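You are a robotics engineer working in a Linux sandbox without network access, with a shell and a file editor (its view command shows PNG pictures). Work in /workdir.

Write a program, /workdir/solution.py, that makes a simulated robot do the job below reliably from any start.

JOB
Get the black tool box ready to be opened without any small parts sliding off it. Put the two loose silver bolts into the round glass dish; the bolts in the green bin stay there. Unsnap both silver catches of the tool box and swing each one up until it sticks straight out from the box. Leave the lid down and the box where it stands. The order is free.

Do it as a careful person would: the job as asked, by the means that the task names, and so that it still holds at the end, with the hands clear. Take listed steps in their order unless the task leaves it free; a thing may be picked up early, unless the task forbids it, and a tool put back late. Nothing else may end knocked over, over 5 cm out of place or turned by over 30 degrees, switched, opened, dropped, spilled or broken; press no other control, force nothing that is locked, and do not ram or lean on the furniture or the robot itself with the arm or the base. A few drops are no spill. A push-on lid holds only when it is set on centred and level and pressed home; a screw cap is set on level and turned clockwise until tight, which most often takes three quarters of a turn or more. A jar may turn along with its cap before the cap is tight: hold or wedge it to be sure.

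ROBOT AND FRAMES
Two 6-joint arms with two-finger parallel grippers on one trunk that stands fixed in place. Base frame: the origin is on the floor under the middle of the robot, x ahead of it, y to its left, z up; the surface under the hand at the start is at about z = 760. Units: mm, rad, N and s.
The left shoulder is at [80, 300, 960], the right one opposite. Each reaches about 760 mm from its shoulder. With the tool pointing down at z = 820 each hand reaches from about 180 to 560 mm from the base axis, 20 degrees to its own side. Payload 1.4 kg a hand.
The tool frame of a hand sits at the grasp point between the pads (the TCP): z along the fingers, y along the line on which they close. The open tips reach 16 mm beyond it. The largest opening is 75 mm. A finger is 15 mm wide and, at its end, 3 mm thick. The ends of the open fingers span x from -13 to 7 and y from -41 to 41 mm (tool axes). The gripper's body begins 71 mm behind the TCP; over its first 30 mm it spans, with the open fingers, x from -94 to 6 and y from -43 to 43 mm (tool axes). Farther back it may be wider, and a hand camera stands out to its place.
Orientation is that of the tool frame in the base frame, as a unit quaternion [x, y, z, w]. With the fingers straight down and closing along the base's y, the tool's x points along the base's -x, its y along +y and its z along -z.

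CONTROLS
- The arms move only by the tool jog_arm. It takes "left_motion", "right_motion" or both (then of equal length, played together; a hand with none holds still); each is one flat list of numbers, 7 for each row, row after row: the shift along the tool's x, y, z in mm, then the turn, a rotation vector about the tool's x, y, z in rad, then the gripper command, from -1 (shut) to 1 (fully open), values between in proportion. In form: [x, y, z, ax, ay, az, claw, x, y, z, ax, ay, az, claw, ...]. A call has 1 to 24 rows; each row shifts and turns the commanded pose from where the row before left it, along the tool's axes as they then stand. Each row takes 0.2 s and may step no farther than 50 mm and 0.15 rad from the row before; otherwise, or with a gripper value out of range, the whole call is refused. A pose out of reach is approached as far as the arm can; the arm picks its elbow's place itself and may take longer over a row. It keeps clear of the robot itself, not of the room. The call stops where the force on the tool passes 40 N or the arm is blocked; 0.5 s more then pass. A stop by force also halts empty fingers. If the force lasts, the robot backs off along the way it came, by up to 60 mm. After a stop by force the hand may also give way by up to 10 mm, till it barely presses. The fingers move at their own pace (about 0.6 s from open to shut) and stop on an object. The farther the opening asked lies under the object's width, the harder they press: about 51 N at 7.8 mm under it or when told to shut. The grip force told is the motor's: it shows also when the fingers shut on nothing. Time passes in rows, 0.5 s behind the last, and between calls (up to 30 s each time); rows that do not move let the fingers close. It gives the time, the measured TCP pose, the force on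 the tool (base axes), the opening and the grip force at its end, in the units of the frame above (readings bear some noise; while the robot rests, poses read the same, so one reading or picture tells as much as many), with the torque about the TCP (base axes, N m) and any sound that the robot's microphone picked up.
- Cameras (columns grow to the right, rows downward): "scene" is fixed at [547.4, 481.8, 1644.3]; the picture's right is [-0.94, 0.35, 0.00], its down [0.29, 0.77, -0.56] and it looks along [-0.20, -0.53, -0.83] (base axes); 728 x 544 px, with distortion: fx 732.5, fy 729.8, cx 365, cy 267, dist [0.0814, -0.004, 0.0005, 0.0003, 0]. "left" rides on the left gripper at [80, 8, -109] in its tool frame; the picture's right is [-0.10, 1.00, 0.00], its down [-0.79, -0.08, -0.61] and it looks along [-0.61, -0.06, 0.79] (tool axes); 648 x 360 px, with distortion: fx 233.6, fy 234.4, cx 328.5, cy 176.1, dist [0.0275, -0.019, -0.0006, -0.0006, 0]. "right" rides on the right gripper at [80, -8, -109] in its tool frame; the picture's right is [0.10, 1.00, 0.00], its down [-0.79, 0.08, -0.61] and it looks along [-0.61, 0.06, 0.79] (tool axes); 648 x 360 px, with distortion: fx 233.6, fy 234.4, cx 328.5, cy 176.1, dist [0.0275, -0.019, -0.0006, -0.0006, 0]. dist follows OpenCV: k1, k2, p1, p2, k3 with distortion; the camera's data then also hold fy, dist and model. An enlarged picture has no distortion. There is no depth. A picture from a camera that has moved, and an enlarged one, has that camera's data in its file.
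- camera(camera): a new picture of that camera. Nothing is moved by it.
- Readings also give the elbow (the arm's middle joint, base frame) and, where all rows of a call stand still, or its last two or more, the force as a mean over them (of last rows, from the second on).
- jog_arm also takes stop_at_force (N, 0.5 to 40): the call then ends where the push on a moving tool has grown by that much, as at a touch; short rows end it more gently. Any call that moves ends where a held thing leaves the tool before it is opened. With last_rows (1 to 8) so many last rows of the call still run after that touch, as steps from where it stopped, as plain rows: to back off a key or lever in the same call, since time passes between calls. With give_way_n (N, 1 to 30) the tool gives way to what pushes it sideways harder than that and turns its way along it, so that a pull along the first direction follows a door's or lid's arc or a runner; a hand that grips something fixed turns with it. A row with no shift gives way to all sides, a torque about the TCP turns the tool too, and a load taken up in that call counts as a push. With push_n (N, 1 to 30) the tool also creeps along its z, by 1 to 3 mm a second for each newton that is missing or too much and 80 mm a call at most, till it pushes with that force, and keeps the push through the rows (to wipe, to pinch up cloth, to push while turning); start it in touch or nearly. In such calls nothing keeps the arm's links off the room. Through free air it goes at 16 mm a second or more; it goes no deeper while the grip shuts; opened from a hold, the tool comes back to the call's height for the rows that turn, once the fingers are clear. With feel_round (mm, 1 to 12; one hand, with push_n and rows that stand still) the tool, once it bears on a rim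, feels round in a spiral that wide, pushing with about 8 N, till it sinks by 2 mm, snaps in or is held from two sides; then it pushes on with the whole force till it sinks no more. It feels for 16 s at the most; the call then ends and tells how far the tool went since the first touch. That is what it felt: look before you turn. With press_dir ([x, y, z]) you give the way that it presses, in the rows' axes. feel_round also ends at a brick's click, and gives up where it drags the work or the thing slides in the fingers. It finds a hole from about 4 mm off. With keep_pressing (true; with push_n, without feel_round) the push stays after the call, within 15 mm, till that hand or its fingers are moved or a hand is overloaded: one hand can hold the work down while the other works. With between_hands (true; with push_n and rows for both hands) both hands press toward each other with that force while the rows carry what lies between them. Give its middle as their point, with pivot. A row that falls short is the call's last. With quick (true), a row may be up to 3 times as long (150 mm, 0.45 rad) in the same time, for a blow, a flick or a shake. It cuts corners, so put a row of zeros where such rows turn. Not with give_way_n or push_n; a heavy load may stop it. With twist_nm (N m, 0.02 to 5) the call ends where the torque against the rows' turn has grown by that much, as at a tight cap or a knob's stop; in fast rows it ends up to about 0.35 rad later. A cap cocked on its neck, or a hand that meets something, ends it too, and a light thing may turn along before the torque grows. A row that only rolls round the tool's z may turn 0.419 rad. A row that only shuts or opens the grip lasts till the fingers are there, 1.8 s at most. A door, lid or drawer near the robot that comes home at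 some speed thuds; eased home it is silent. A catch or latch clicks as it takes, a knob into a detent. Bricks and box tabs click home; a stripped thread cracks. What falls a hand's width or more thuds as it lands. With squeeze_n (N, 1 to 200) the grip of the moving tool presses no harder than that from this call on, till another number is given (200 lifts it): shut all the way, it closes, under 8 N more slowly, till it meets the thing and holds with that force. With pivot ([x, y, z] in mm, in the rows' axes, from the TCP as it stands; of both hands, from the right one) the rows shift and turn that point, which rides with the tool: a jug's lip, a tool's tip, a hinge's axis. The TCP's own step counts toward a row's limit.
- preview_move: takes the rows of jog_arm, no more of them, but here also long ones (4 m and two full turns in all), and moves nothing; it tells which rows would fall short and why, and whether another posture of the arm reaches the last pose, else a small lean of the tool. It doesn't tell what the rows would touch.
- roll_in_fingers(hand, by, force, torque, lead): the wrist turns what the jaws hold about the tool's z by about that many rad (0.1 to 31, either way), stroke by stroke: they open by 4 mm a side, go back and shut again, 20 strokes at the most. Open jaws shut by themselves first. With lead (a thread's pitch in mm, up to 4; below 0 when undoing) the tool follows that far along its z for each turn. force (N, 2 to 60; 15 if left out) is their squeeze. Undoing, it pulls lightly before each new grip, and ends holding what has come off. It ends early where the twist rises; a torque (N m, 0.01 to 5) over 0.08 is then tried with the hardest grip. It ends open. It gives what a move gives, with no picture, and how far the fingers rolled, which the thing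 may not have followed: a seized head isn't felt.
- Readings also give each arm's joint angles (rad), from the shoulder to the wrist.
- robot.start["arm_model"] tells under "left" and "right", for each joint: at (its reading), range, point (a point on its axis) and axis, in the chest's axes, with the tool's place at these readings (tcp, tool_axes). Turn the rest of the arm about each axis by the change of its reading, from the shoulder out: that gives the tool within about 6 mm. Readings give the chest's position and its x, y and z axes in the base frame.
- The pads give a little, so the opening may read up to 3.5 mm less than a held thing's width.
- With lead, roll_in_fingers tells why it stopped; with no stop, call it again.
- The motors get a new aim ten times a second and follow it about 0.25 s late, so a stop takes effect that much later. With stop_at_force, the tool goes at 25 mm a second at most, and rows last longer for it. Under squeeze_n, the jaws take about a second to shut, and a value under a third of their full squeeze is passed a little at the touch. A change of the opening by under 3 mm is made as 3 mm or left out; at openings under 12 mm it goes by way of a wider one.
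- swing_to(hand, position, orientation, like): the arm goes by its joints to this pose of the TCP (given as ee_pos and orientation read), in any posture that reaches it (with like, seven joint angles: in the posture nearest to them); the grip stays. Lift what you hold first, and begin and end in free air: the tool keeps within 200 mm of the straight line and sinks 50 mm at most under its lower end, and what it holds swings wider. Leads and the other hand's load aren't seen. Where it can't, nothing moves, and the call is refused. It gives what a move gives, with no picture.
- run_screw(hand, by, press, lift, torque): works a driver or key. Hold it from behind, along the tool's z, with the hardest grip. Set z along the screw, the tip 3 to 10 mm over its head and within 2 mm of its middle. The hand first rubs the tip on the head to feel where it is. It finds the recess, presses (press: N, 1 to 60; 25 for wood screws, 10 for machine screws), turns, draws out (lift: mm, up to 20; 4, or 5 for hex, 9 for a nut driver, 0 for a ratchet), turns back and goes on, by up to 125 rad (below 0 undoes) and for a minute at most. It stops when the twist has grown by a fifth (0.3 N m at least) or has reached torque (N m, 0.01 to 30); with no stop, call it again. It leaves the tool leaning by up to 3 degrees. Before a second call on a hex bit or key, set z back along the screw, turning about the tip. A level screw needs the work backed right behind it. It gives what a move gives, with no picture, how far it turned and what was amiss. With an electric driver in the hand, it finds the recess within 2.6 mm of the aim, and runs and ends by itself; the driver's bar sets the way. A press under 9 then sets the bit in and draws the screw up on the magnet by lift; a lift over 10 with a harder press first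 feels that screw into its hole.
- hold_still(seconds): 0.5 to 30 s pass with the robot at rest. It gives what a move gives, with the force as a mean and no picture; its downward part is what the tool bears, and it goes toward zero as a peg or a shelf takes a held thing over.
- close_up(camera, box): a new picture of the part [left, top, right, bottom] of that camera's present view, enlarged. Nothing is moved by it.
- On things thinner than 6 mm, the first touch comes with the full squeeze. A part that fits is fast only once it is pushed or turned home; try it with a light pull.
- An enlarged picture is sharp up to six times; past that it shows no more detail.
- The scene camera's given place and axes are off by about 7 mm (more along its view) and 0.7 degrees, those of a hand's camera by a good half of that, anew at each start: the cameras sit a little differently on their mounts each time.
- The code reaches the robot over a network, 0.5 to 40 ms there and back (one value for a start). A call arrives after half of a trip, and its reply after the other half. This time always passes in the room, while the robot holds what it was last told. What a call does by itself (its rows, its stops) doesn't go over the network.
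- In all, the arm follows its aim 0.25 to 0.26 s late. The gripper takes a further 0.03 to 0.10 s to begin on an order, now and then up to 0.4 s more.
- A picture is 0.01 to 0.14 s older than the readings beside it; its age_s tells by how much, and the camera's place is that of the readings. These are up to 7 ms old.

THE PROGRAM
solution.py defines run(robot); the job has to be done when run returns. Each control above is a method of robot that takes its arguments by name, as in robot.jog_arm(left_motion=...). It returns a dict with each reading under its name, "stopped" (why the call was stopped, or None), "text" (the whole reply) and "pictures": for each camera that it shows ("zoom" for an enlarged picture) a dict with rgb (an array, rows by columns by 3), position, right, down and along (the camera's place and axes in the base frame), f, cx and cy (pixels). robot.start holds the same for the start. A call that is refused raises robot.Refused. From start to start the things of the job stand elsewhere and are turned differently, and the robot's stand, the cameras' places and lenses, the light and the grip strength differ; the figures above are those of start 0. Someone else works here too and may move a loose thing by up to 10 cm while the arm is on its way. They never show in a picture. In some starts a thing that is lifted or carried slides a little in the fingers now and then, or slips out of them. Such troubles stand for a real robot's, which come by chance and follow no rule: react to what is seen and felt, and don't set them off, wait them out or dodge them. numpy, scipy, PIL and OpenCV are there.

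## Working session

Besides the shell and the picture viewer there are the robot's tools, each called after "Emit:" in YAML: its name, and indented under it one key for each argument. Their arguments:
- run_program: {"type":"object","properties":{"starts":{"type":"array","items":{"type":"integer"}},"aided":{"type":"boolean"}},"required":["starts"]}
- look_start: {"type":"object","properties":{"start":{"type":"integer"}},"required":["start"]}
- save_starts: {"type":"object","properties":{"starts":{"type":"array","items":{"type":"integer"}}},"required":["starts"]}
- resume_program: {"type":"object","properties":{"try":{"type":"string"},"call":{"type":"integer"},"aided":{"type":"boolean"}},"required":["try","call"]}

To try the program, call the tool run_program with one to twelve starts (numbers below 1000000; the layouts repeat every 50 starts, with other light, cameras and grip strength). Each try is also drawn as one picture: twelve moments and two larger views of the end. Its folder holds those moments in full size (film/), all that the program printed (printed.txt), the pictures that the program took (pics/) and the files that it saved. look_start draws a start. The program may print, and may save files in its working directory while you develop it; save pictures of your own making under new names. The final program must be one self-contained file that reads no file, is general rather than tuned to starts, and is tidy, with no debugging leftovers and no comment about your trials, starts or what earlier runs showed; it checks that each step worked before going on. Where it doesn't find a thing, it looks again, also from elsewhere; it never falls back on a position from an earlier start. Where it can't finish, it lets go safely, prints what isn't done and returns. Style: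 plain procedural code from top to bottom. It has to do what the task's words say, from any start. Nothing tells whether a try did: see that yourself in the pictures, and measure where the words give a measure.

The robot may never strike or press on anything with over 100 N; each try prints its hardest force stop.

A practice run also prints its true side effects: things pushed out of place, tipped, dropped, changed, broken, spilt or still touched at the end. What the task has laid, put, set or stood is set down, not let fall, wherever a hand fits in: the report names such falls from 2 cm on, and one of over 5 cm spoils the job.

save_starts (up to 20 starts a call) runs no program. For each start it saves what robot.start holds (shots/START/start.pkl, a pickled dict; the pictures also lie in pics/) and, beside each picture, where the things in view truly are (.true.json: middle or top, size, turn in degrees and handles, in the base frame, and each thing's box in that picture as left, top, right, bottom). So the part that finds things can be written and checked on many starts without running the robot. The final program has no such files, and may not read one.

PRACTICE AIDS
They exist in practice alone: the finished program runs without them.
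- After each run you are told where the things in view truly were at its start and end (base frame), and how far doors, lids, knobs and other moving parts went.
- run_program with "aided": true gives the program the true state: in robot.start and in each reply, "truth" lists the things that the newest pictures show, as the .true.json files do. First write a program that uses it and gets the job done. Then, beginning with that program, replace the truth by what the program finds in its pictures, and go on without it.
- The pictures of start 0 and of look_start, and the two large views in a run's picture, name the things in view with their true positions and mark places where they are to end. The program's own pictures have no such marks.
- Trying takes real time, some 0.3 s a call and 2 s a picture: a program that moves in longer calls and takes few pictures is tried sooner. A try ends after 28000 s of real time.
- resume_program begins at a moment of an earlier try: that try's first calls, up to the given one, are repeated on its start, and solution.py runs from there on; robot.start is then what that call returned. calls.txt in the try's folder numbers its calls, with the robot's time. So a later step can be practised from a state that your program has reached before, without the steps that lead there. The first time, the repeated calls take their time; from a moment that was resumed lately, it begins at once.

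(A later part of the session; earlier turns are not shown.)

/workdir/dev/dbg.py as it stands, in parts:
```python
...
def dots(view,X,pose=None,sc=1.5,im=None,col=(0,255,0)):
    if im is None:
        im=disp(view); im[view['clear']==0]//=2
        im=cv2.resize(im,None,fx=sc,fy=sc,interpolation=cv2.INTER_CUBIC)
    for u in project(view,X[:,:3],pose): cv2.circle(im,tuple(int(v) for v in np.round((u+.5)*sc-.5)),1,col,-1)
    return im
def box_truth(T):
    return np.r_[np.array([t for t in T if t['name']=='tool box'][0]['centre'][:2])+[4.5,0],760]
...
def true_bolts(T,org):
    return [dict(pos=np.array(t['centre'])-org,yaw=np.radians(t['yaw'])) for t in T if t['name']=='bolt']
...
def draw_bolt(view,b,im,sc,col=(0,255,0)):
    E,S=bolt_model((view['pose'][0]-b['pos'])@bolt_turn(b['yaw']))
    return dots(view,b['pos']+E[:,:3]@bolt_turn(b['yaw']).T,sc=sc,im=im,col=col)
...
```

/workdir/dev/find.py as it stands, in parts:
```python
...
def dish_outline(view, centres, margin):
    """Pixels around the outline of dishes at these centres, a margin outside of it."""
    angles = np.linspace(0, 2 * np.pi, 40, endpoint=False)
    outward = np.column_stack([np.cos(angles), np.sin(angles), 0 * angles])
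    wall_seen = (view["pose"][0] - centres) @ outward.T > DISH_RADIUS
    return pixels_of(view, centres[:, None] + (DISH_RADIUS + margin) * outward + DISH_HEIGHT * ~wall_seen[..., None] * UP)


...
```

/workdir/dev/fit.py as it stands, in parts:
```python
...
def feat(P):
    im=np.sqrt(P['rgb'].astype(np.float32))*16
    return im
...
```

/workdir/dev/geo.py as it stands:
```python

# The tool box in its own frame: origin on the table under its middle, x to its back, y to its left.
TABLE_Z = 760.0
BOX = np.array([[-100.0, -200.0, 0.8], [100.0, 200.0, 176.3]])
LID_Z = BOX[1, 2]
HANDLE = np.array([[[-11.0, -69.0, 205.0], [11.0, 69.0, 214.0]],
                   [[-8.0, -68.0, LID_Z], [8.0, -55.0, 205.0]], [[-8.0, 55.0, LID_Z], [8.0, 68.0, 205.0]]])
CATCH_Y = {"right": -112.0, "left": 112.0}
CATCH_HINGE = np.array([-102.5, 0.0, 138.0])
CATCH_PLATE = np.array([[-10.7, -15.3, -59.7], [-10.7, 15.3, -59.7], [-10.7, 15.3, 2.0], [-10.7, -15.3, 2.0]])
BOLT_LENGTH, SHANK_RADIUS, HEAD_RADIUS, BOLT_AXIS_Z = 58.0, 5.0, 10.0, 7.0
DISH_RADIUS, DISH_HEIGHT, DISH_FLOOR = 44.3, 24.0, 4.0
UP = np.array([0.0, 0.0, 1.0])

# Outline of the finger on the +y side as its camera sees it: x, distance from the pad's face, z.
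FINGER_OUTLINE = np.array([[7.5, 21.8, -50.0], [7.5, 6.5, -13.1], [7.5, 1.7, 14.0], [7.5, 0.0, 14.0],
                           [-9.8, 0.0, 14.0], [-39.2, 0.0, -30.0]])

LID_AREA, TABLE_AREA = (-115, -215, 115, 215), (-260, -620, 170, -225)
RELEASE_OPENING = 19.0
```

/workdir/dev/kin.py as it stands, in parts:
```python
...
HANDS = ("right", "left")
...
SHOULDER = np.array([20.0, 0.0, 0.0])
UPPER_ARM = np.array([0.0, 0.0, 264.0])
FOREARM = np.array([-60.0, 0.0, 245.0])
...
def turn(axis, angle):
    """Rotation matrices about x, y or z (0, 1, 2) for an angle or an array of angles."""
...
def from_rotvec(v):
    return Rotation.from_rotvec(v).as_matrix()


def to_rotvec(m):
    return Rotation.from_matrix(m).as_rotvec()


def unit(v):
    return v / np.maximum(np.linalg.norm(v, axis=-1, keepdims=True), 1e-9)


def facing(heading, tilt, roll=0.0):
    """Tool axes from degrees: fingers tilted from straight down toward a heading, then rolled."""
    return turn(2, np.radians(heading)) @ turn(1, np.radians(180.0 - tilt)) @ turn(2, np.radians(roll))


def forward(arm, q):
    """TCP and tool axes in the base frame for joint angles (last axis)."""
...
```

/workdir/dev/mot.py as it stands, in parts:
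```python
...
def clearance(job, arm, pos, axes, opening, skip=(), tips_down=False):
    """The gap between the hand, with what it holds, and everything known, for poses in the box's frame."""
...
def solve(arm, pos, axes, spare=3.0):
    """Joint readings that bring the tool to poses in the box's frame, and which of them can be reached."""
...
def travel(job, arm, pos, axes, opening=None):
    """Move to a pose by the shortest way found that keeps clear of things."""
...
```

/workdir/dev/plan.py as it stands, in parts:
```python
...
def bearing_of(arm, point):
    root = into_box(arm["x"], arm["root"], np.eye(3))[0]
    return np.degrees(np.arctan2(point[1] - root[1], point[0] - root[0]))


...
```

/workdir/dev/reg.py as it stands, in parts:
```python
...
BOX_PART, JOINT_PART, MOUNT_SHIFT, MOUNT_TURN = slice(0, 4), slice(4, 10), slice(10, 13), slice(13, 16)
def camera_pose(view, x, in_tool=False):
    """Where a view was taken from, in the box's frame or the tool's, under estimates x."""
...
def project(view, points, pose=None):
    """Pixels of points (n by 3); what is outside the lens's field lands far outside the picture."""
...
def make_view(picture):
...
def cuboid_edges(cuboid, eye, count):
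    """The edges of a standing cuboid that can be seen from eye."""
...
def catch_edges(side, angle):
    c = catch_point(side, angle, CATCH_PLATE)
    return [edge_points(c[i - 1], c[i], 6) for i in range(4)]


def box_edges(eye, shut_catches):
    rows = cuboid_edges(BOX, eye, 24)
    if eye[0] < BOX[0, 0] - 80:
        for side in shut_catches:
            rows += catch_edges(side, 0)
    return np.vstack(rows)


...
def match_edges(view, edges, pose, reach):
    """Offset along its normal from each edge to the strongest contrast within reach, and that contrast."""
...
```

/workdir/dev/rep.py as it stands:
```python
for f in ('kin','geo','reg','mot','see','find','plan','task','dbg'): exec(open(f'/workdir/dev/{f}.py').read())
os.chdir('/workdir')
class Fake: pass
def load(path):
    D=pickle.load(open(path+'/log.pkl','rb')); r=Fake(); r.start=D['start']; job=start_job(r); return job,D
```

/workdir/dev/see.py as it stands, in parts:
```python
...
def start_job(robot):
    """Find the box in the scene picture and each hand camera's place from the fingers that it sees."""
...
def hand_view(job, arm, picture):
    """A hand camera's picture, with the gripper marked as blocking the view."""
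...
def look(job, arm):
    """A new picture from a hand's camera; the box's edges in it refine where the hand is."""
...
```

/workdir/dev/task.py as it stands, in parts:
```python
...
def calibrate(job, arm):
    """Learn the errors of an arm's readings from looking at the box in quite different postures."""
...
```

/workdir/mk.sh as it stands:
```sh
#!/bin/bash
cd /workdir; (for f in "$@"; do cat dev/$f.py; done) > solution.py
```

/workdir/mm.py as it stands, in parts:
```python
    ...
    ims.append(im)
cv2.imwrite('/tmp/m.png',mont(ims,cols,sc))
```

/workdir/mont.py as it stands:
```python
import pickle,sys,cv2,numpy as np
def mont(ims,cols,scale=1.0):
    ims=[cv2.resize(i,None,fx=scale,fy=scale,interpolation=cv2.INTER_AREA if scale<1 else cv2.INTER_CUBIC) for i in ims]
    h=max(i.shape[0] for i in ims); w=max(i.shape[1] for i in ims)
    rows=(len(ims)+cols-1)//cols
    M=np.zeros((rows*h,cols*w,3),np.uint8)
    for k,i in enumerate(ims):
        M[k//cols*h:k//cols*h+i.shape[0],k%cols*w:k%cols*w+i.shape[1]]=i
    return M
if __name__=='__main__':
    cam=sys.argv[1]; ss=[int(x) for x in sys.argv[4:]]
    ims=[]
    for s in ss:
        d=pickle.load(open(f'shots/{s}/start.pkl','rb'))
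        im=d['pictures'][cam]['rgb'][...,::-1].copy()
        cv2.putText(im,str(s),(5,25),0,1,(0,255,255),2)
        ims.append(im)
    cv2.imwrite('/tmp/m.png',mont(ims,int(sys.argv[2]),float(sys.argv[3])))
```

```bash
cd /workdir; cat runs/016_start2/notes.txt; echo; cat runs/016_start11/notes.txt
```

```text
 14.5 dish locate_dish #3 [-105.9 -400.    -1.6] 1.00
 16.0 bolts find_loose_bolts #4 [-79 -100 y125 s1.00 r0.80 f0.33] [-17 -103 y238 s0.82 r0.58 f0.03] [-8 -71 y90 s0.60 r0.15 f0.10]
 16.0 pinch r c0.5 t55 sl2 sk3 s-0 a-0 op31 J5 -27 J6 -27 gap9/10
 27.6 bolts hover_over #5 [-18 -108 y238 s0.78 r0.32 f0.10]
 39.6 take True 8.1
 47.0 dish carry_to_dish #6 [-108.7 -399.6   -0.3] 0.90
 53.9 down [-0.2 -0.7 -1.2] tilt 50
 57.5 dish count_laid #7 [-108.5 -399.8   -1.2] 1.00
 57.5 bolts count_laid #8 [-106 -409 y221 s0.66 r0.56 f0.13]
 61.9 bolts find_loose_bolts #9 [-79 -100 y125 s1.00 r0.80 f0.33] [-8 -48 y92 s0.49 r0.19 f0.01]
 61.9 pinch r c1.2 t49 sl20 sk9 s-0 a0 op36 J5 45 J6 75 gap38/10
 70.2 bolts hover_over #10 [-72 -107 y126 s1.04 r0.16 f0.18]
 82.9 take True 8.3
 90.8 dish carry_to_dish #11 [-109.8 -400.    -0.2] 0.85
 97.7 down [-0.2 -1.   1.4] tilt 38
101.0 dish count_laid #12 [-108.4 -399.7   -1.1] 1.00
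101.0 bolts count_laid #13 [-106 -409 y222 s0.64 r0.58 f0.11] [-126 -391 y229 s0.61 r0.47 f0.14]
109.6 catch right #14 0.4 0.93
123.3 work False 39.6 [ 1.3 -2.   0.2]
126.3 catch right #16 0.3 0.90
142.7 work True 29.7 [-0.3 -1.7  0.1]
145.4 catch right #18 30.2 0.96
162.9 work True 29.9 [-0.6 -1.5 -1.1]
165.6 catch right #20 89.5 0.56
181.6 catch left #24 0.0 0.95
198.2 work True 29.9 [-0.5  1.4 -2.2]
200.8 catch left #26 33.1 0.97
219.2 work True 29.9 [-0.1  1.5 -0.9]
221.8 catch left #28 89.4 0.55
224.7 catch left #29 81.0 0.33
228.1 catch left #30 89.2 0.61

 14.8 dish locate_dish #3 [  23.8 -303.3    0.7] 0.83
 16.1 bolts find_loose_bolts #4 [-14 -104 y136 s1.15 r0.86 f0.38] [-25 -31 y264 s1.03 r0.76 f0.08] [-8 -33 y270 s0.54 r0.14 f0.04] [-9 14 y78 s0.49 r0.07 f0.05]
 16.1 pinch r c0.8 t59 sl9 sk7 s-2 a-0 op35 J5 55 J6 62 gap10/11
 27.8 bolts hover_over #5 [-5 -112 y137 s0.96 r0.95 f0.14] [38 -168 y88 s0.37 r0.23 f0.01]
 38.4 take True 8.3
 45.9 dish carry_to_dish #6 [  26.1 -300.6   -0.3] 0.60
 53.4 down [0.2 0.  1.2] tilt 52
 53.4 travel False check_dish
 56.0 dish count_laid #7 [  25.3 -302.8   -1.4] 0.81
 56.0 bolts count_laid #8 [26 -314 y205 s1.03 r0.92 f0.27]
 60.7 bolts find_loose_bolts #9 [-25 -30 y263 s1.03 r0.76 f0.09] [-8 -33 y270 s0.57 r0.15 f0.06] [-8 16 y81 s0.47 r0.06 f0.04]
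 60.7 pinch r c2.8 t46 sl20 sk0 s3 a-2 op22 J5 -21 J6 -53 gap6/6
 69.8 bolts hover_over #10 
 69.8 hover False
 74.5 bolts find_loose_bolts #11 [-59 -119 y260 s1.03 r0.71 f0.23] [-9 -6 y90 s0.53 r0.08 f0.02] [-118 200 y359 s0.31 r0.08 f0.01]
 74.5 pinch r c0.3 t39 sl3 sk3 s1 a-0 op34 J5 -28 J6 -52 gap45/11
 83.4 bolts hover_over #12 [-58 -116 y260 s1.14 r0.97 f0.22] [-62 -77 y178 s0.29 r0.25 f0.00]
 96.2 take True 8.5
103.0 dish carry_to_dish #13 [  24.8 -301.7   -0.8] 0.62
109.8 down [-0.1 -1.1  0.5] tilt 34
109.8 travel False check_dish
112.3 dish count_laid #14 [  25.9 -302.5   -1.6] 0.76
112.3 bolts count_laid #15 [27 -313 y205 s1.08 r0.97 f0.31] [17 -290 y210 s0.97 r0.93 f0.23] [7 -267 y31 s0.25 r0.06 f0.01]
121.3 catch right #16 0.0 0.96
135.6 work True 29.6 [-0.7 -1.5 -0.6]
138.0 catch right #18 28.1 0.97
157.0 work True 29.8 [-0.1 -0.8 -1.3]
159.7 catch right #20 89.7 0.55
175.3 catch left #24 4.2 0.89
189.6 work False 39.6 [ 0.3  0.5 -0.3]
192.5 catch left #26 4.2 0.89
207.4 work True 29.8 [-1.1 -0.1 -0.8]
209.8 catch left #28 33.4 0.94
226.4 work True 29.8 [-0.7  0.5 -2.9]
229.1 catch left #30 88.4 0.44
231.8 catch left #31 83.8 0.29
235.2 catch left #32 87.9 0.56
```

```bash
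cd /workdir; cat >> dev/dbg.py <<'E'
def logged(path):
    job,D=load(path); org=box_truth(D['start']['truth']) if 'truth' in D['start'] else None; V=[]
    for i,l in enumerate(D['log']):
        job['reading']=l['read']
        if l['cam']=='scene': v=make_view(l['pic'])
        else: job[l['cam']]['x']=l['x']; v=hand_view(job,job[l['cam']],l['pic'])
        v['pose']=camera_pose(v,l['x']); v.update({k:l[k] for k in l if k not in('pic',)}); v.update(i=i,path=path,org=org)
        if l['truth']: v['TB']=true_bolts(l['truth'],org)
        V.append(v)
    return V
def show(v,sc=1.0):
    im=dots(v,box_edges(v['pose'][0],[]),sc=sc)
    dots(v,np.vstack(sum((cuboid_edges(p,v['pose'][0],8) for p in HANDLE),[])),sc=sc,im=im,col=(255,200,0))
    for b in v.get('found',[]): draw_bolt(v,b,im,sc,(0,0,255) if b['score']<.6 else (255,0,255))
    if 'catch' in v: dots(v,np.vstack(catch_edges(v['side'],v['catch'][0])),sc=sc,im=im,col=(0,0,255))
    if 'dish' in v:
        for u in dish_outline(v,v['dish'][0][None],0)[0]: cv2.circle(im,tuple(int(a) for a in (u+.5)*sc),1,(255,0,0),-1)
    cv2.putText(im,'%s #%d %s'%(v['path'][9:],v['i'],v['tag']),(5,16),0,.5,(0,255,255),1)
    return im
E
cat > sv.py <<'E'
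exec(open('/workdir/dev/rep.py').read())
ims=[]; cols,sc=int(sys.argv[1]),float(sys.argv[2])
for a in sys.argv[3:]:
    p,idx=a.split(':'); V=logged('runs/'+p.replace('_','_start'))
    for i in idx.split(','):
        v=V[int(i)]; ims.append(show(v,sc*min(1,400/v['clear'].shape[0])))
cv2.imwrite('/tmp/m.png',mont(ims,cols,1))
E
python3 sv.py 2 1.05 016_2:5,10,20,29,13 016_11:5
```

```text
(no output)
```

View /tmp/m.png

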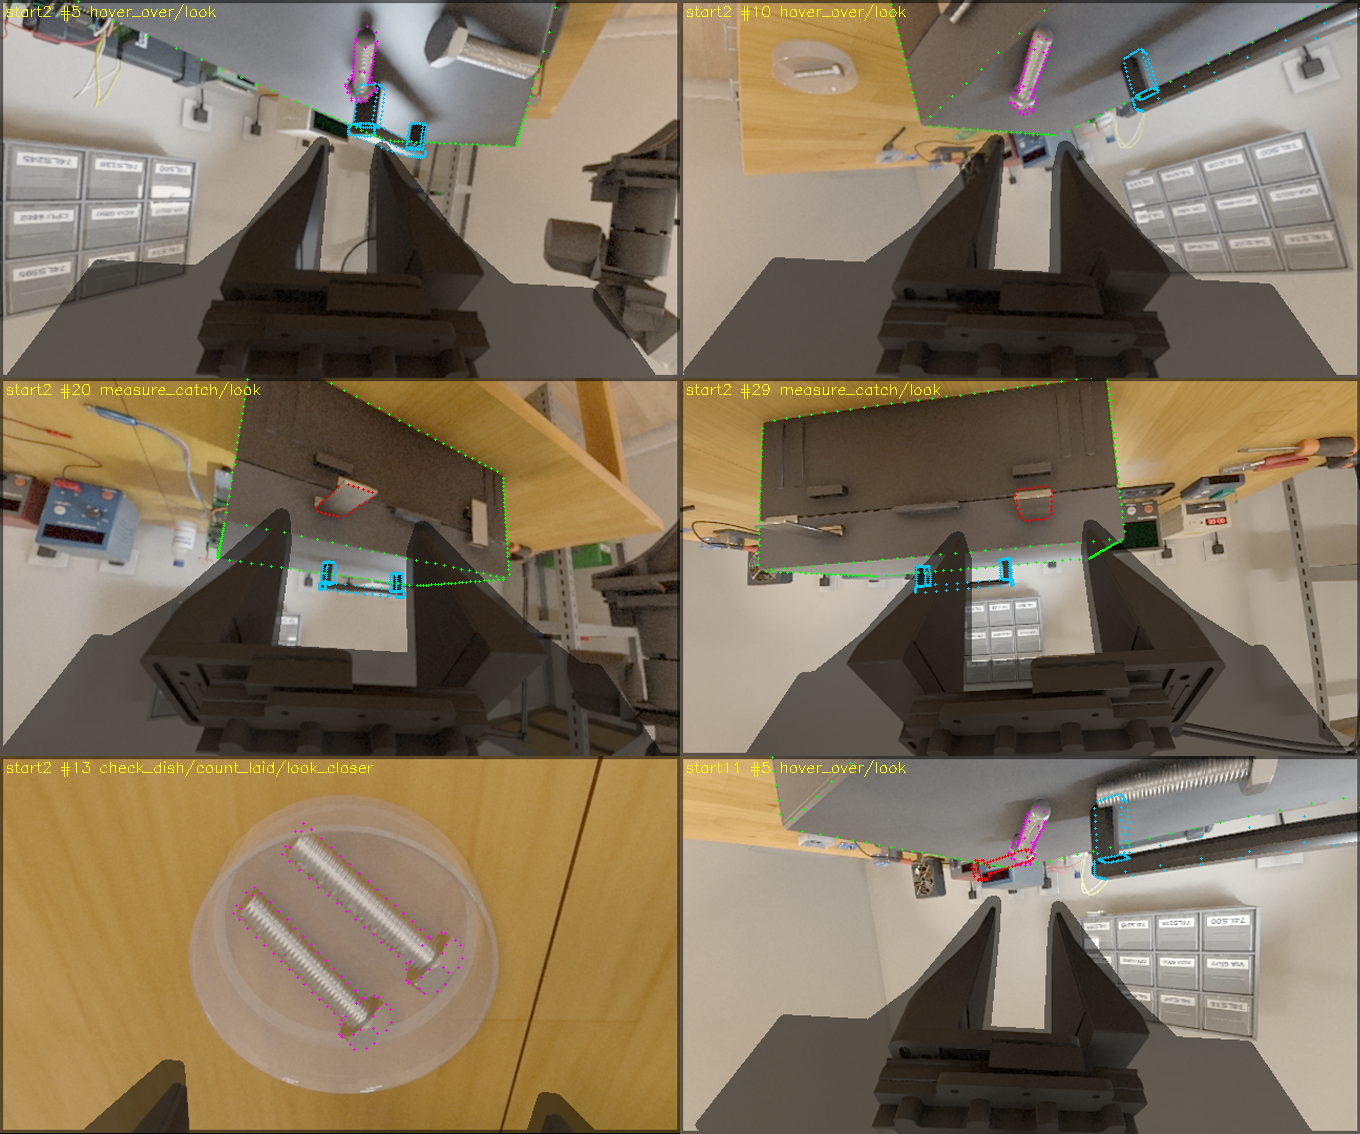

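```bash
cd /workdir; cat > dev/e9.py <<'E'
def _run(robot):
    job=start_job(robot); rng=np.random.default_rng(5); arm=job['right']; calibrate(job,arm); n=0
    P=[]
    while len(P)<26:
        target=np.array([-60,-70,130])+rng.normal(0,25,3); axes=facing(bearing_of(arm,target)+rng.uniform(-55,55),rng.uniform(10,65),rng.uniform(-110,110))
        pos=target-rng.uniform(280,380)*unit(axes@[-.55,0,1])-axes@arm['lens']; q,ok=solve(arm,pos,axes,10)
        if ok and clearance(job,arm,pos,axes,75)>30 and (pos+axes@arm['lens'])[0]<-130 and (pos+axes@arm['lens'])[2]>200 and np.linalg.norm(forward(arm,q)[0][:2]-arm['root'][:2])>300: P.append((q,pos,axes))
    while P:
        k=np.argmin([np.abs(p[0]-arm['aim']).sum() for p in P]); q,pos,axes=P.pop(k)
        if travel(job,arm,pos,axes,75): look(job,arm)
E
./mk.sh kin geo reg mot see find plan task dbg spy e9
```

```text
(no output)
```

Emit:
run_program:
  starts: [2,19]
  aided: true

```text
start 2: the program ran to its end; ended at 91 s after 87 calls; force stops 0; side effects: none; picture: runs/017_start2/film.png
truly, at the start (base frame, mm): bolt middle [601.0, -50.0, 945.0], turned 124.0 degrees; glass dish middle [569.0, -349.0, 772.0], turned -47.0 degrees; bolt middle [663.0, -53.0, 945.0], turned -122.0 degrees; right tool box catch middle [569.0, -62.0, 870.0], turned to -0.0 degrees (shut 0.0, open 100.0); left tool box catch middle [569.0, 162.0, 870.0], turned to -0.0 degrees (shut 0.0, open 100.0); tool box lid middle [679.0, 50.0, 925.0], turned to -0.0 degrees (shut 0.0, open 105.0); tool box middle [675.0, 50.0, 820.0], turned -90.0 degrees; debug probe middle [778.0, -304.0, 764.0], turned -90.0 degrees
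truly, at the end (base frame, mm): bolt middle [601.0, -50.0, 945.0], turned 124.0 degrees; glass dish middle [569.0, -349.0, 772.0], turned -47.0 degrees; bolt middle [663.0, -53.0, 945.0], turned -122.0 degrees; right tool box catch middle [569.0, -62.0, 870.0], turned to -0.0 degrees (shut 0.0, open 100.0); left tool box catch middle [569.0, 162.0, 870.0], turned to -0.0 degrees (shut 0.0, open 100.0); tool box lid middle [679.0, 50.0, 925.0], turned to -0.0 degrees (shut 0.0, open 105.0); tool box middle [675.0, 50.0, 820.0], turned -90.0 degrees; orange jumper wire middle [859.0, -149.0, 849.0]; long white jumper wire middle [877.0, -118.0, 864.0]; pink jumper wire middle [879.0, -123.0, 859.0]; small logic chip middle [904.0, -158.0, 886.0], turned -90.0 degrees; purple wire middle [882.0, -117.0, 802.0]; cream debug wire middle [836.0, -219.0, 782.0]; green debug wire middle [840.0, -222.0, 785.0]; blue debug wire middle [839.0, -220.0, 780.0]; purple debug wire middle [842.0, -222.0, 778.0]
truly, parts that move: right tool box catch turns from 0 (shut) to 100 (open) degrees: -0 at the start, -0 to -0 on the way, -0 at the end; left tool box catch turns from 0 (shut) to 100 (open) degrees: -0 at the start, -0 to -0 on the way, -0 at the end; tool box lid turns from 0 (shut) to 105 (open) degrees: -0 at the start, -0 to -0 on the way, -0 at the end

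start 19: the program ran to its end; ended at 90 s after 87 calls; force stops 0; side effects: none; picture: runs/017_start19/film.png
truly, at the start (base frame, mm): bolt middle [698.0, 31.0, 945.0], turned 138.0 degrees; glass dish middle [630.0, -269.0, 772.0], turned -2.0 degrees; bolt middle [581.0, -9.0, 945.0], turned -66.0 degrees; right tool box catch middle [519.0, -12.0, 870.0], turned to -0.0 degrees (shut 0.0, open 100.0); left tool box catch middle [519.0, 212.0, 870.0], turned to -0.0 degrees (shut 0.0, open 100.0); tool box lid middle [629.0, 100.0, 925.0], turned to -0.0 degrees (shut 0.0, open 105.0); tool box middle [625.0, 100.0, 820.0], turned -90.0 degrees; debug probe middle [728.0, -254.0, 764.0], turned -90.0 degrees; cream debug wire middle [786.0, -169.0, 782.0]; green debug wire middle [790.0, -172.0, 785.0]; blue debug wire middle [789.0, -170.0, 780.0]; purple debug wire middle [792.0, -172.0, 778.0]; flux brush middle [719.0, -560.0, 766.0], turned -90.0 degrees; USB dock middle [818.0, 185.0, 775.0], turned -90.0 degrees
truly, at the end (base frame, mm): bolt middle [698.0, 31.0, 945.0], turned 138.0 degrees; glass dish middle [630.0, -269.0, 772.0], turned -2.0 degrees; bolt middle [581.0, -9.0, 945.0], turned -66.0 degrees; right tool box catch middle [519.0, -12.0, 870.0], turned to -0.0 degrees (shut 0.0, open 100.0); left tool box catch middle [519.0, 212.0, 870.0], turned to -0.0 degrees (shut 0.0, open 100.0); tool box lid middle [629.0, 100.0, 925.0], turned to -0.0 degrees (shut 0.0, open 105.0); tool box middle [625.0, 100.0, 820.0], turned -90.0 degrees; orange jumper wire middle [809.0, -99.0, 849.0]; long white jumper wire middle [827.0, -68.0, 864.0]; pink jumper wire middle [829.0, -73.0, 859.0]; cream debug wire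 middle [786.0, -169.0, 782.0]; green debug wire middle [790.0, -172.0, 785.0]; purple wire middle [832.0, -67.0, 802.0]; blue debug wire middle [789.0, -170.0, 780.0]; debug probe middle [728.0, -254.0, 764.0], turned -90.0 degrees; purple debug wire middle [792.0, -172.0, 778.0]
truly, parts that move: right tool box catch turns from 0 (shut) to 100 (open) degrees: -0 at the start, -0 to -0 on the way, -0 at the end; left tool box catch turns from 0 (shut) to 100 (open) degrees: -0 at the start, -0 to -0 on the way, -0 at the end; tool box lid turns from 0 (shut) to 105 (open) degrees: -0 at the start, -0 to -0 on the way, -0 at the end
```

```bash
cd /workdir; cat > /tmp/t16.py <<'E'
exec(open('/workdir/dev/rep.py').read())
def free(v):
    p,A=v['pose']; E=box_edges(p,HANDS)
    pose=lambda d:(p+d[:3],from_rotvec(d[3:])@A)
    d=np.zeros(6); W=np.diag(1/np.r_[[15]*3,[.05]*3]**2)
    for reach in(5,4,3,2,2,2,2):
        off,n,c=match_edges(v,E,pose(d),reach); u0=project(v,E[:,:3],pose(d))
        S=np.array([((project(v,E[:,:3],pose(d+1e-4*e))-u0)*n).sum(1)/1e-4 for e in np.eye(6)]).T
        tr=np.clip((np.nan_to_num(c)-5)/15,0,1)/(1+(3*off/reach)**2)/1.0**2
        H=W+S.T@(tr[:,None]*S); d=d+np.linalg.solve(H,S.T@(tr*off)-W@d)
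    return pose(d),H,np.sum((c>8)&(abs(off)<1)),d
OUT={}
for path in sorted(glob.glob('runs/017_*')):
    V=logged(path); R=[]
    for v in V:
        pose,H,n,d=free(v); R.append(dict(pose=pose,H=H,n=n,d=d,q=v['q'],read_pos=v['read_pos'],read_axes=v['read_axes'],arm=dict(root=v['arm']['root']),x=v['x'],read=v['read']))
    OUT[path]=R
pickle.dump(OUT,open('/tmp/free.pkl','wb'))
E
python3 /tmp/t16.py
cat > /tmp/t17.py <<'E'
exec(open('/workdir/dev/rep.py').read())
OUT=pickle.load(open('/tmp/free.pkl','rb'))
def torques(arm,q):
    # gravity torque (N m) about each joint from point masses
    def coms(q):
        pitch=np.cumsum(q[1:4]); sw=turn(2,q[0]); e=SHOULDER+turn(1,pitch[0])@UPPER_ARM; w=e+turn(1,pitch[1])@FOREARM; p,A=forward(arm,q)
        return np.array([(sw@(SHOULDER+e)/2)[2],(sw@(e+w)/2)[2],(sw@w)[2],(p+A@[-44,0,-110])[2]-960,(p+A@[70,0,-110])[2]-960])
    m=np.array([1.2,.9,.5,.7,.1])
    return np.array([-(m@(coms(q+1e-4*e)-coms(q)))/1e-4*9.81e-3 for e in np.eye(6)])
for path,R in OUT.items():
    R=[r for r in R if r['n']>45]; x0=R[-1]['x']; print(path,len(R))
    for r in R: r['tau']=torques(r['arm'],r['q'])
    print(' tau range',np.array([r['tau'] for r in R]).min(0),np.array([r['tau'] for r in R]).max(0))
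    def fit(name,feat,n,show=False):
        def res(p,raw=False):
            o=[]
            for r in R:
                x=p[:16].copy(); x[JOINT_PART]+=feat(r,p[16:]); pos,A=camera_pose(r,x); d=np.r_[pos-r['pose'][0],to_rotvec(A@r['pose'][1].T)]
                o.append(d if raw else np.linalg.cholesky(r['H']).T@d)
            if raw: return np.array(o)
            return np.r_[np.concatenate(o),(p[10:16]-x0[10:16])/np.r_[[.5]*3,[.003]*3],p[16:]/.05,(p[2]-760)/2,p[4:10]/.05]
        s=least_squares(res,np.r_[x0,np.zeros(n)],x_scale=np.r_[1,1,1,.002,[.002]*6,1,1,1,[.002]*3,[.002]*n]); d=res(s.x,True)
        print(' %-14s chi2/view %.1f'%(name,2*s.cost/len(R)),'pos',d[:,:3].std(0),'rot',np.degrees(d[:,3:].std(0)),'extra(deg)',np.degrees(s.x[16:]), 'off',np.degrees(s.x[4:10]))
        return s,d
    s,d=fit('offsets',lambda r,p:0,0)
    fit('flex',lambda r,p:np.r_[0,p]*r['tau'],5)
    fit('backlash',lambda r,p:np.r_[0,0,0,p]*np.tanh(r['tau']/.02),3)
    fit('gain',lambda r,p:p*(r['q']-[0,.5,1.5,0,1.57,0]),6)
    fit('flex+backlash',lambda r,p:np.r_[0,p[:5]]*r['tau']+np.r_[0,0,0,p[5:]]*np.tanh(r['tau']/.02),8)
E
python3 /tmp/t17.py
```

```text
runs/017_start19 29
 tau range [-0.    3.28  4.23  0.19 -0.17 -0.1 ] [-0.   10.19  5.16  0.85  0.33  0.09]
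 offsets        chi2/view 80.2 pos [1.73 1.33 0.85] rot [0.23 0.21 0.19] extra(deg) [] off [-0.    0.54  0.25  2.96  1.74  1.96]
 flex           chi2/view 76.0 pos [1.7  1.37 0.97] rot [0.26 0.2  0.19] extra(deg) [ 0.03 -0.13  0.66  0.53  0.1 ] off [-0.    0.07  0.86  2.8   1.77  1.97]
 backlash       chi2/view 77.8 pos [1.79 1.33 0.82] rot [0.25 0.21 0.2 ] extra(deg) [ 1.46  0.06 -0.03] off [-0.    0.42  0.42  1.46  1.72  1.94]
 gain           chi2/view 70.8 pos [1.52 1.44 0.71] rot [0.23 0.2  0.19] extra(deg) [ 0.39  0.3  -0.15 -0.3   0.15 -0.1 ] off [ 0.   -0.24  0.5   3.62  1.8   1.97]
 flex+backlash  chi2/view 69.2 pos [1.72 1.36 0.89] rot [0.27 0.22 0.18] extra(deg) [ 0.04 -0.14  0.73 -0.17  5.11  1.4   0.12 -0.34] off [-0.   -0.1   0.95  1.4   1.8   1.97]
runs/017_start2 29
 tau range [-0.    3.84  4.24  0.28 -0.32 -0.09] [-0.    9.66  5.1   0.82  0.32  0.09]
 offsets        chi2/view 90.6 pos [1.24 1.37 1.37] rot [0.19 0.21 0.22] extra(deg) [] off [-0.    0.01  1.12 -0.34 -2.74  1.38]
 flex           chi2/view 84.1 pos [1.45 1.32 1.43] rot [0.2  0.26 0.21] extra(deg) [ 0.07  0.02  0.06  0.85 -0.71] off [ 0.   -1.41  1.71 -0.22 -2.79  1.35]
 backlash       chi2/view 86.0 pos [1.35 1.34 1.36] rot [0.2  0.21 0.21] extra(deg) [-0.21  0.08 -0.07] off [ 0.   -0.14  1.32 -0.21 -2.76  1.35]
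 gain           chi2/view 80.8 pos [1.32 1.36 1.36] rot [0.21 0.23 0.21] extra(deg) [-0.28 -0.3  -0.56 -0.37 -0.26 -0.02] off [-0.   -0.56  1.83 -0.33 -2.76  1.36]
 flex+backlash  chi2/view 78.4 pos [1.39 1.38 1.37] rot [0.21 0.25 0.18] extra(deg) [ 0.07  0.04  0.05  0.21  6.15 -0.09  0.09 -0.45] off [-0.   -1.49  1.66 -0.09 -2.78  1.3 ]
```

```bash
cd /workdir; cat >> /tmp/t17.py <<'E'
    D=pickle.load(open(path+'/log.pkl','rb'))
    for r in R:
        m=[m for m in D['mov'] if m['t']<=r['read']['t']][-1]; r['dir']=np.tanh((m['path'][-1]-m['path'][-min(3,len(m['path']))])/.01); r['lag']=m['path'][-1]-r['q']
    fit('dir',lambda r,p:p*r['dir'],6); fit('lag',lambda r,p:p*r['lag']*100,6)
    fit('sin',lambda r,p:p[:6]*np.sin(r['q'])+p[6:]*np.cos(r['q']),12)
    fit('dir+flex',lambda r,p:p[:6]*r['dir']+np.r_[0,p[6:]]*r['tau'],11)
E
python3 /tmp/t17.py | grep -E "runs|dir|lag|sin"
```

```text
runs/017_start19 29
 dir            chi2/view 35.1 pos [1.74 1.13 0.87] rot [0.24 0.24 0.17] extra(deg) [-0.14 -0.03 -0.01  0.   -0.05 -0.11] off [-0.    0.58  0.14  3.05  1.63  1.91]
 lag            chi2/view 37.4 pos [1.73 1.38 0.95] rot [0.24 0.23 0.18] extra(deg) [-0.28 -0.03 -0.02 -0.01 -0.01 -0.15] off [0.   0.53 0.12 3.13 1.68 1.91]
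 sin            chi2/view 57.8 pos [1.64 1.45 0.78] rot [0.23 0.2  0.19] extra(deg) [-0.44  0.1  -0.38 -0.16  0.21 -0.1  -1.52 -0.08  0.26  0.42 -0.18  0.12] off [-0.   -0.24  0.95  3.06  1.62  1.99]
 dir+flex       chi2/view 33.1 pos [1.73 1.16 0.95] rot [0.26 0.24 0.16] extra(deg) [-0.13 -0.03 -0.01  0.01 -0.05 -0.09  0.01 -0.06  0.48  0.41  0.59] off [0.   0.43 0.35 2.9  1.64 1.9 ]
runs/017_start2 29
 dir            chi2/view 32.9 pos [1.11 1.24 1.22] rot [0.19 0.22 0.2 ] extra(deg) [-0.15 -0.04 -0.02 -0.02 -0.05 -0.07] off [-0.    0.32  0.68 -0.27 -2.75  1.24]
 lag            chi2/view 48.3 pos [1.09 1.22 1.19] rot [0.19 0.22 0.22] extra(deg) [-0.31 -0.03 -0.02 -0.01  0.01 -0.02] off [-0.    0.1   0.77 -0.1  -2.7   1.26]
 sin            chi2/view 76.4 pos [1.42 1.31 1.44] rot [0.21 0.25 0.22] extra(deg) [-0.55 -0.3  -0.01 -0.67  0.06  0.04 -0.64  0.28  0.77 -0.15  0.3  -0.13] off [ 0.   -0.87  2.17 -0.28 -2.77  1.46]
 dir+flex       chi2/view 29.6 pos [1.26 1.25 1.21] rot [0.22 0.24 0.18] extra(deg) [-0.14 -0.04 -0.02 -0.01 -0.04 -0.06  0.02  0.03  0.3   0.98 -0.51] off [ 0.   -0.1   0.75 -0.41 -2.79  1.22]
```

```bash
cd /workdir/dev && ls -la && cat mk.sh && wc -l *.py && cat kin.py geo.py
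```

```text
total 156
drwxr-xr-x 2 agent agent  4096 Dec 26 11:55 .
drwxr-xr-x 8 agent agent  4096 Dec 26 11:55 ..
-rw-r--r-- 1 agent agent  1591 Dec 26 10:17 cal.py
-rw-r--r-- 1 agent agent  4281 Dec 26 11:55 dbg.py
-rw-r--r-- 1 agent agent   517 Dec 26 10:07 e1.py
-rw-r--r-- 1 agent agent  1334 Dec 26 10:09 e2.py
-rw-r--r-- 1 agent agent   492 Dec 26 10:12 e3.py
-rw-r--r-- 1 agent agent  1174 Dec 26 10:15 e4.py
-rw-r--r-- 1 agent agent  1947 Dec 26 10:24 e5.py
-rw-r--r-- 1 agent agent  1315 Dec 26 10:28 e6.py
-rw-r--r-- 1 agent agent  2109 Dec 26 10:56 e7.py
-rw-r--r-- 1 agent agent  5291 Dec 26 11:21 e8.py
-rw-r--r-- 1 agent agent   768 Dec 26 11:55 e9.py
-rw-r--r-- 1 agent agent 10329 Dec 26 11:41 find.py
-rw-r--r-- 1 agent agent  4140 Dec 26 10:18 fit.py
-rw-r--r-- 1 agent agent  1096 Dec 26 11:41 geo.py
-rw-r--r-- 1 agent agent  3509 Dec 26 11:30 kin.py
-rw-r--r-- 1 agent agent  5645 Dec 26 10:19 lib.py
-rw-r--r-- 1 agent agent  9591 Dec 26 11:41 mot.py
-rw-r--r-- 1 agent agent  6514 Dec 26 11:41 plan.py
-rw-r--r-- 1 agent agent  9667 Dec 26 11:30 reg.py
-rw-r--r-- 1 agent agent   273 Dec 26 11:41 rep.py
-rw-r--r-- 1 agent agent  4015 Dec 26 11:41 see.py
-rw-r--r-- 1 agent agent  3067 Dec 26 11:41 spy.py
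-rw-r--r-- 1 agent agent 13821 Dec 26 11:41 task.pycat: mk.sh: No such file or directory
```

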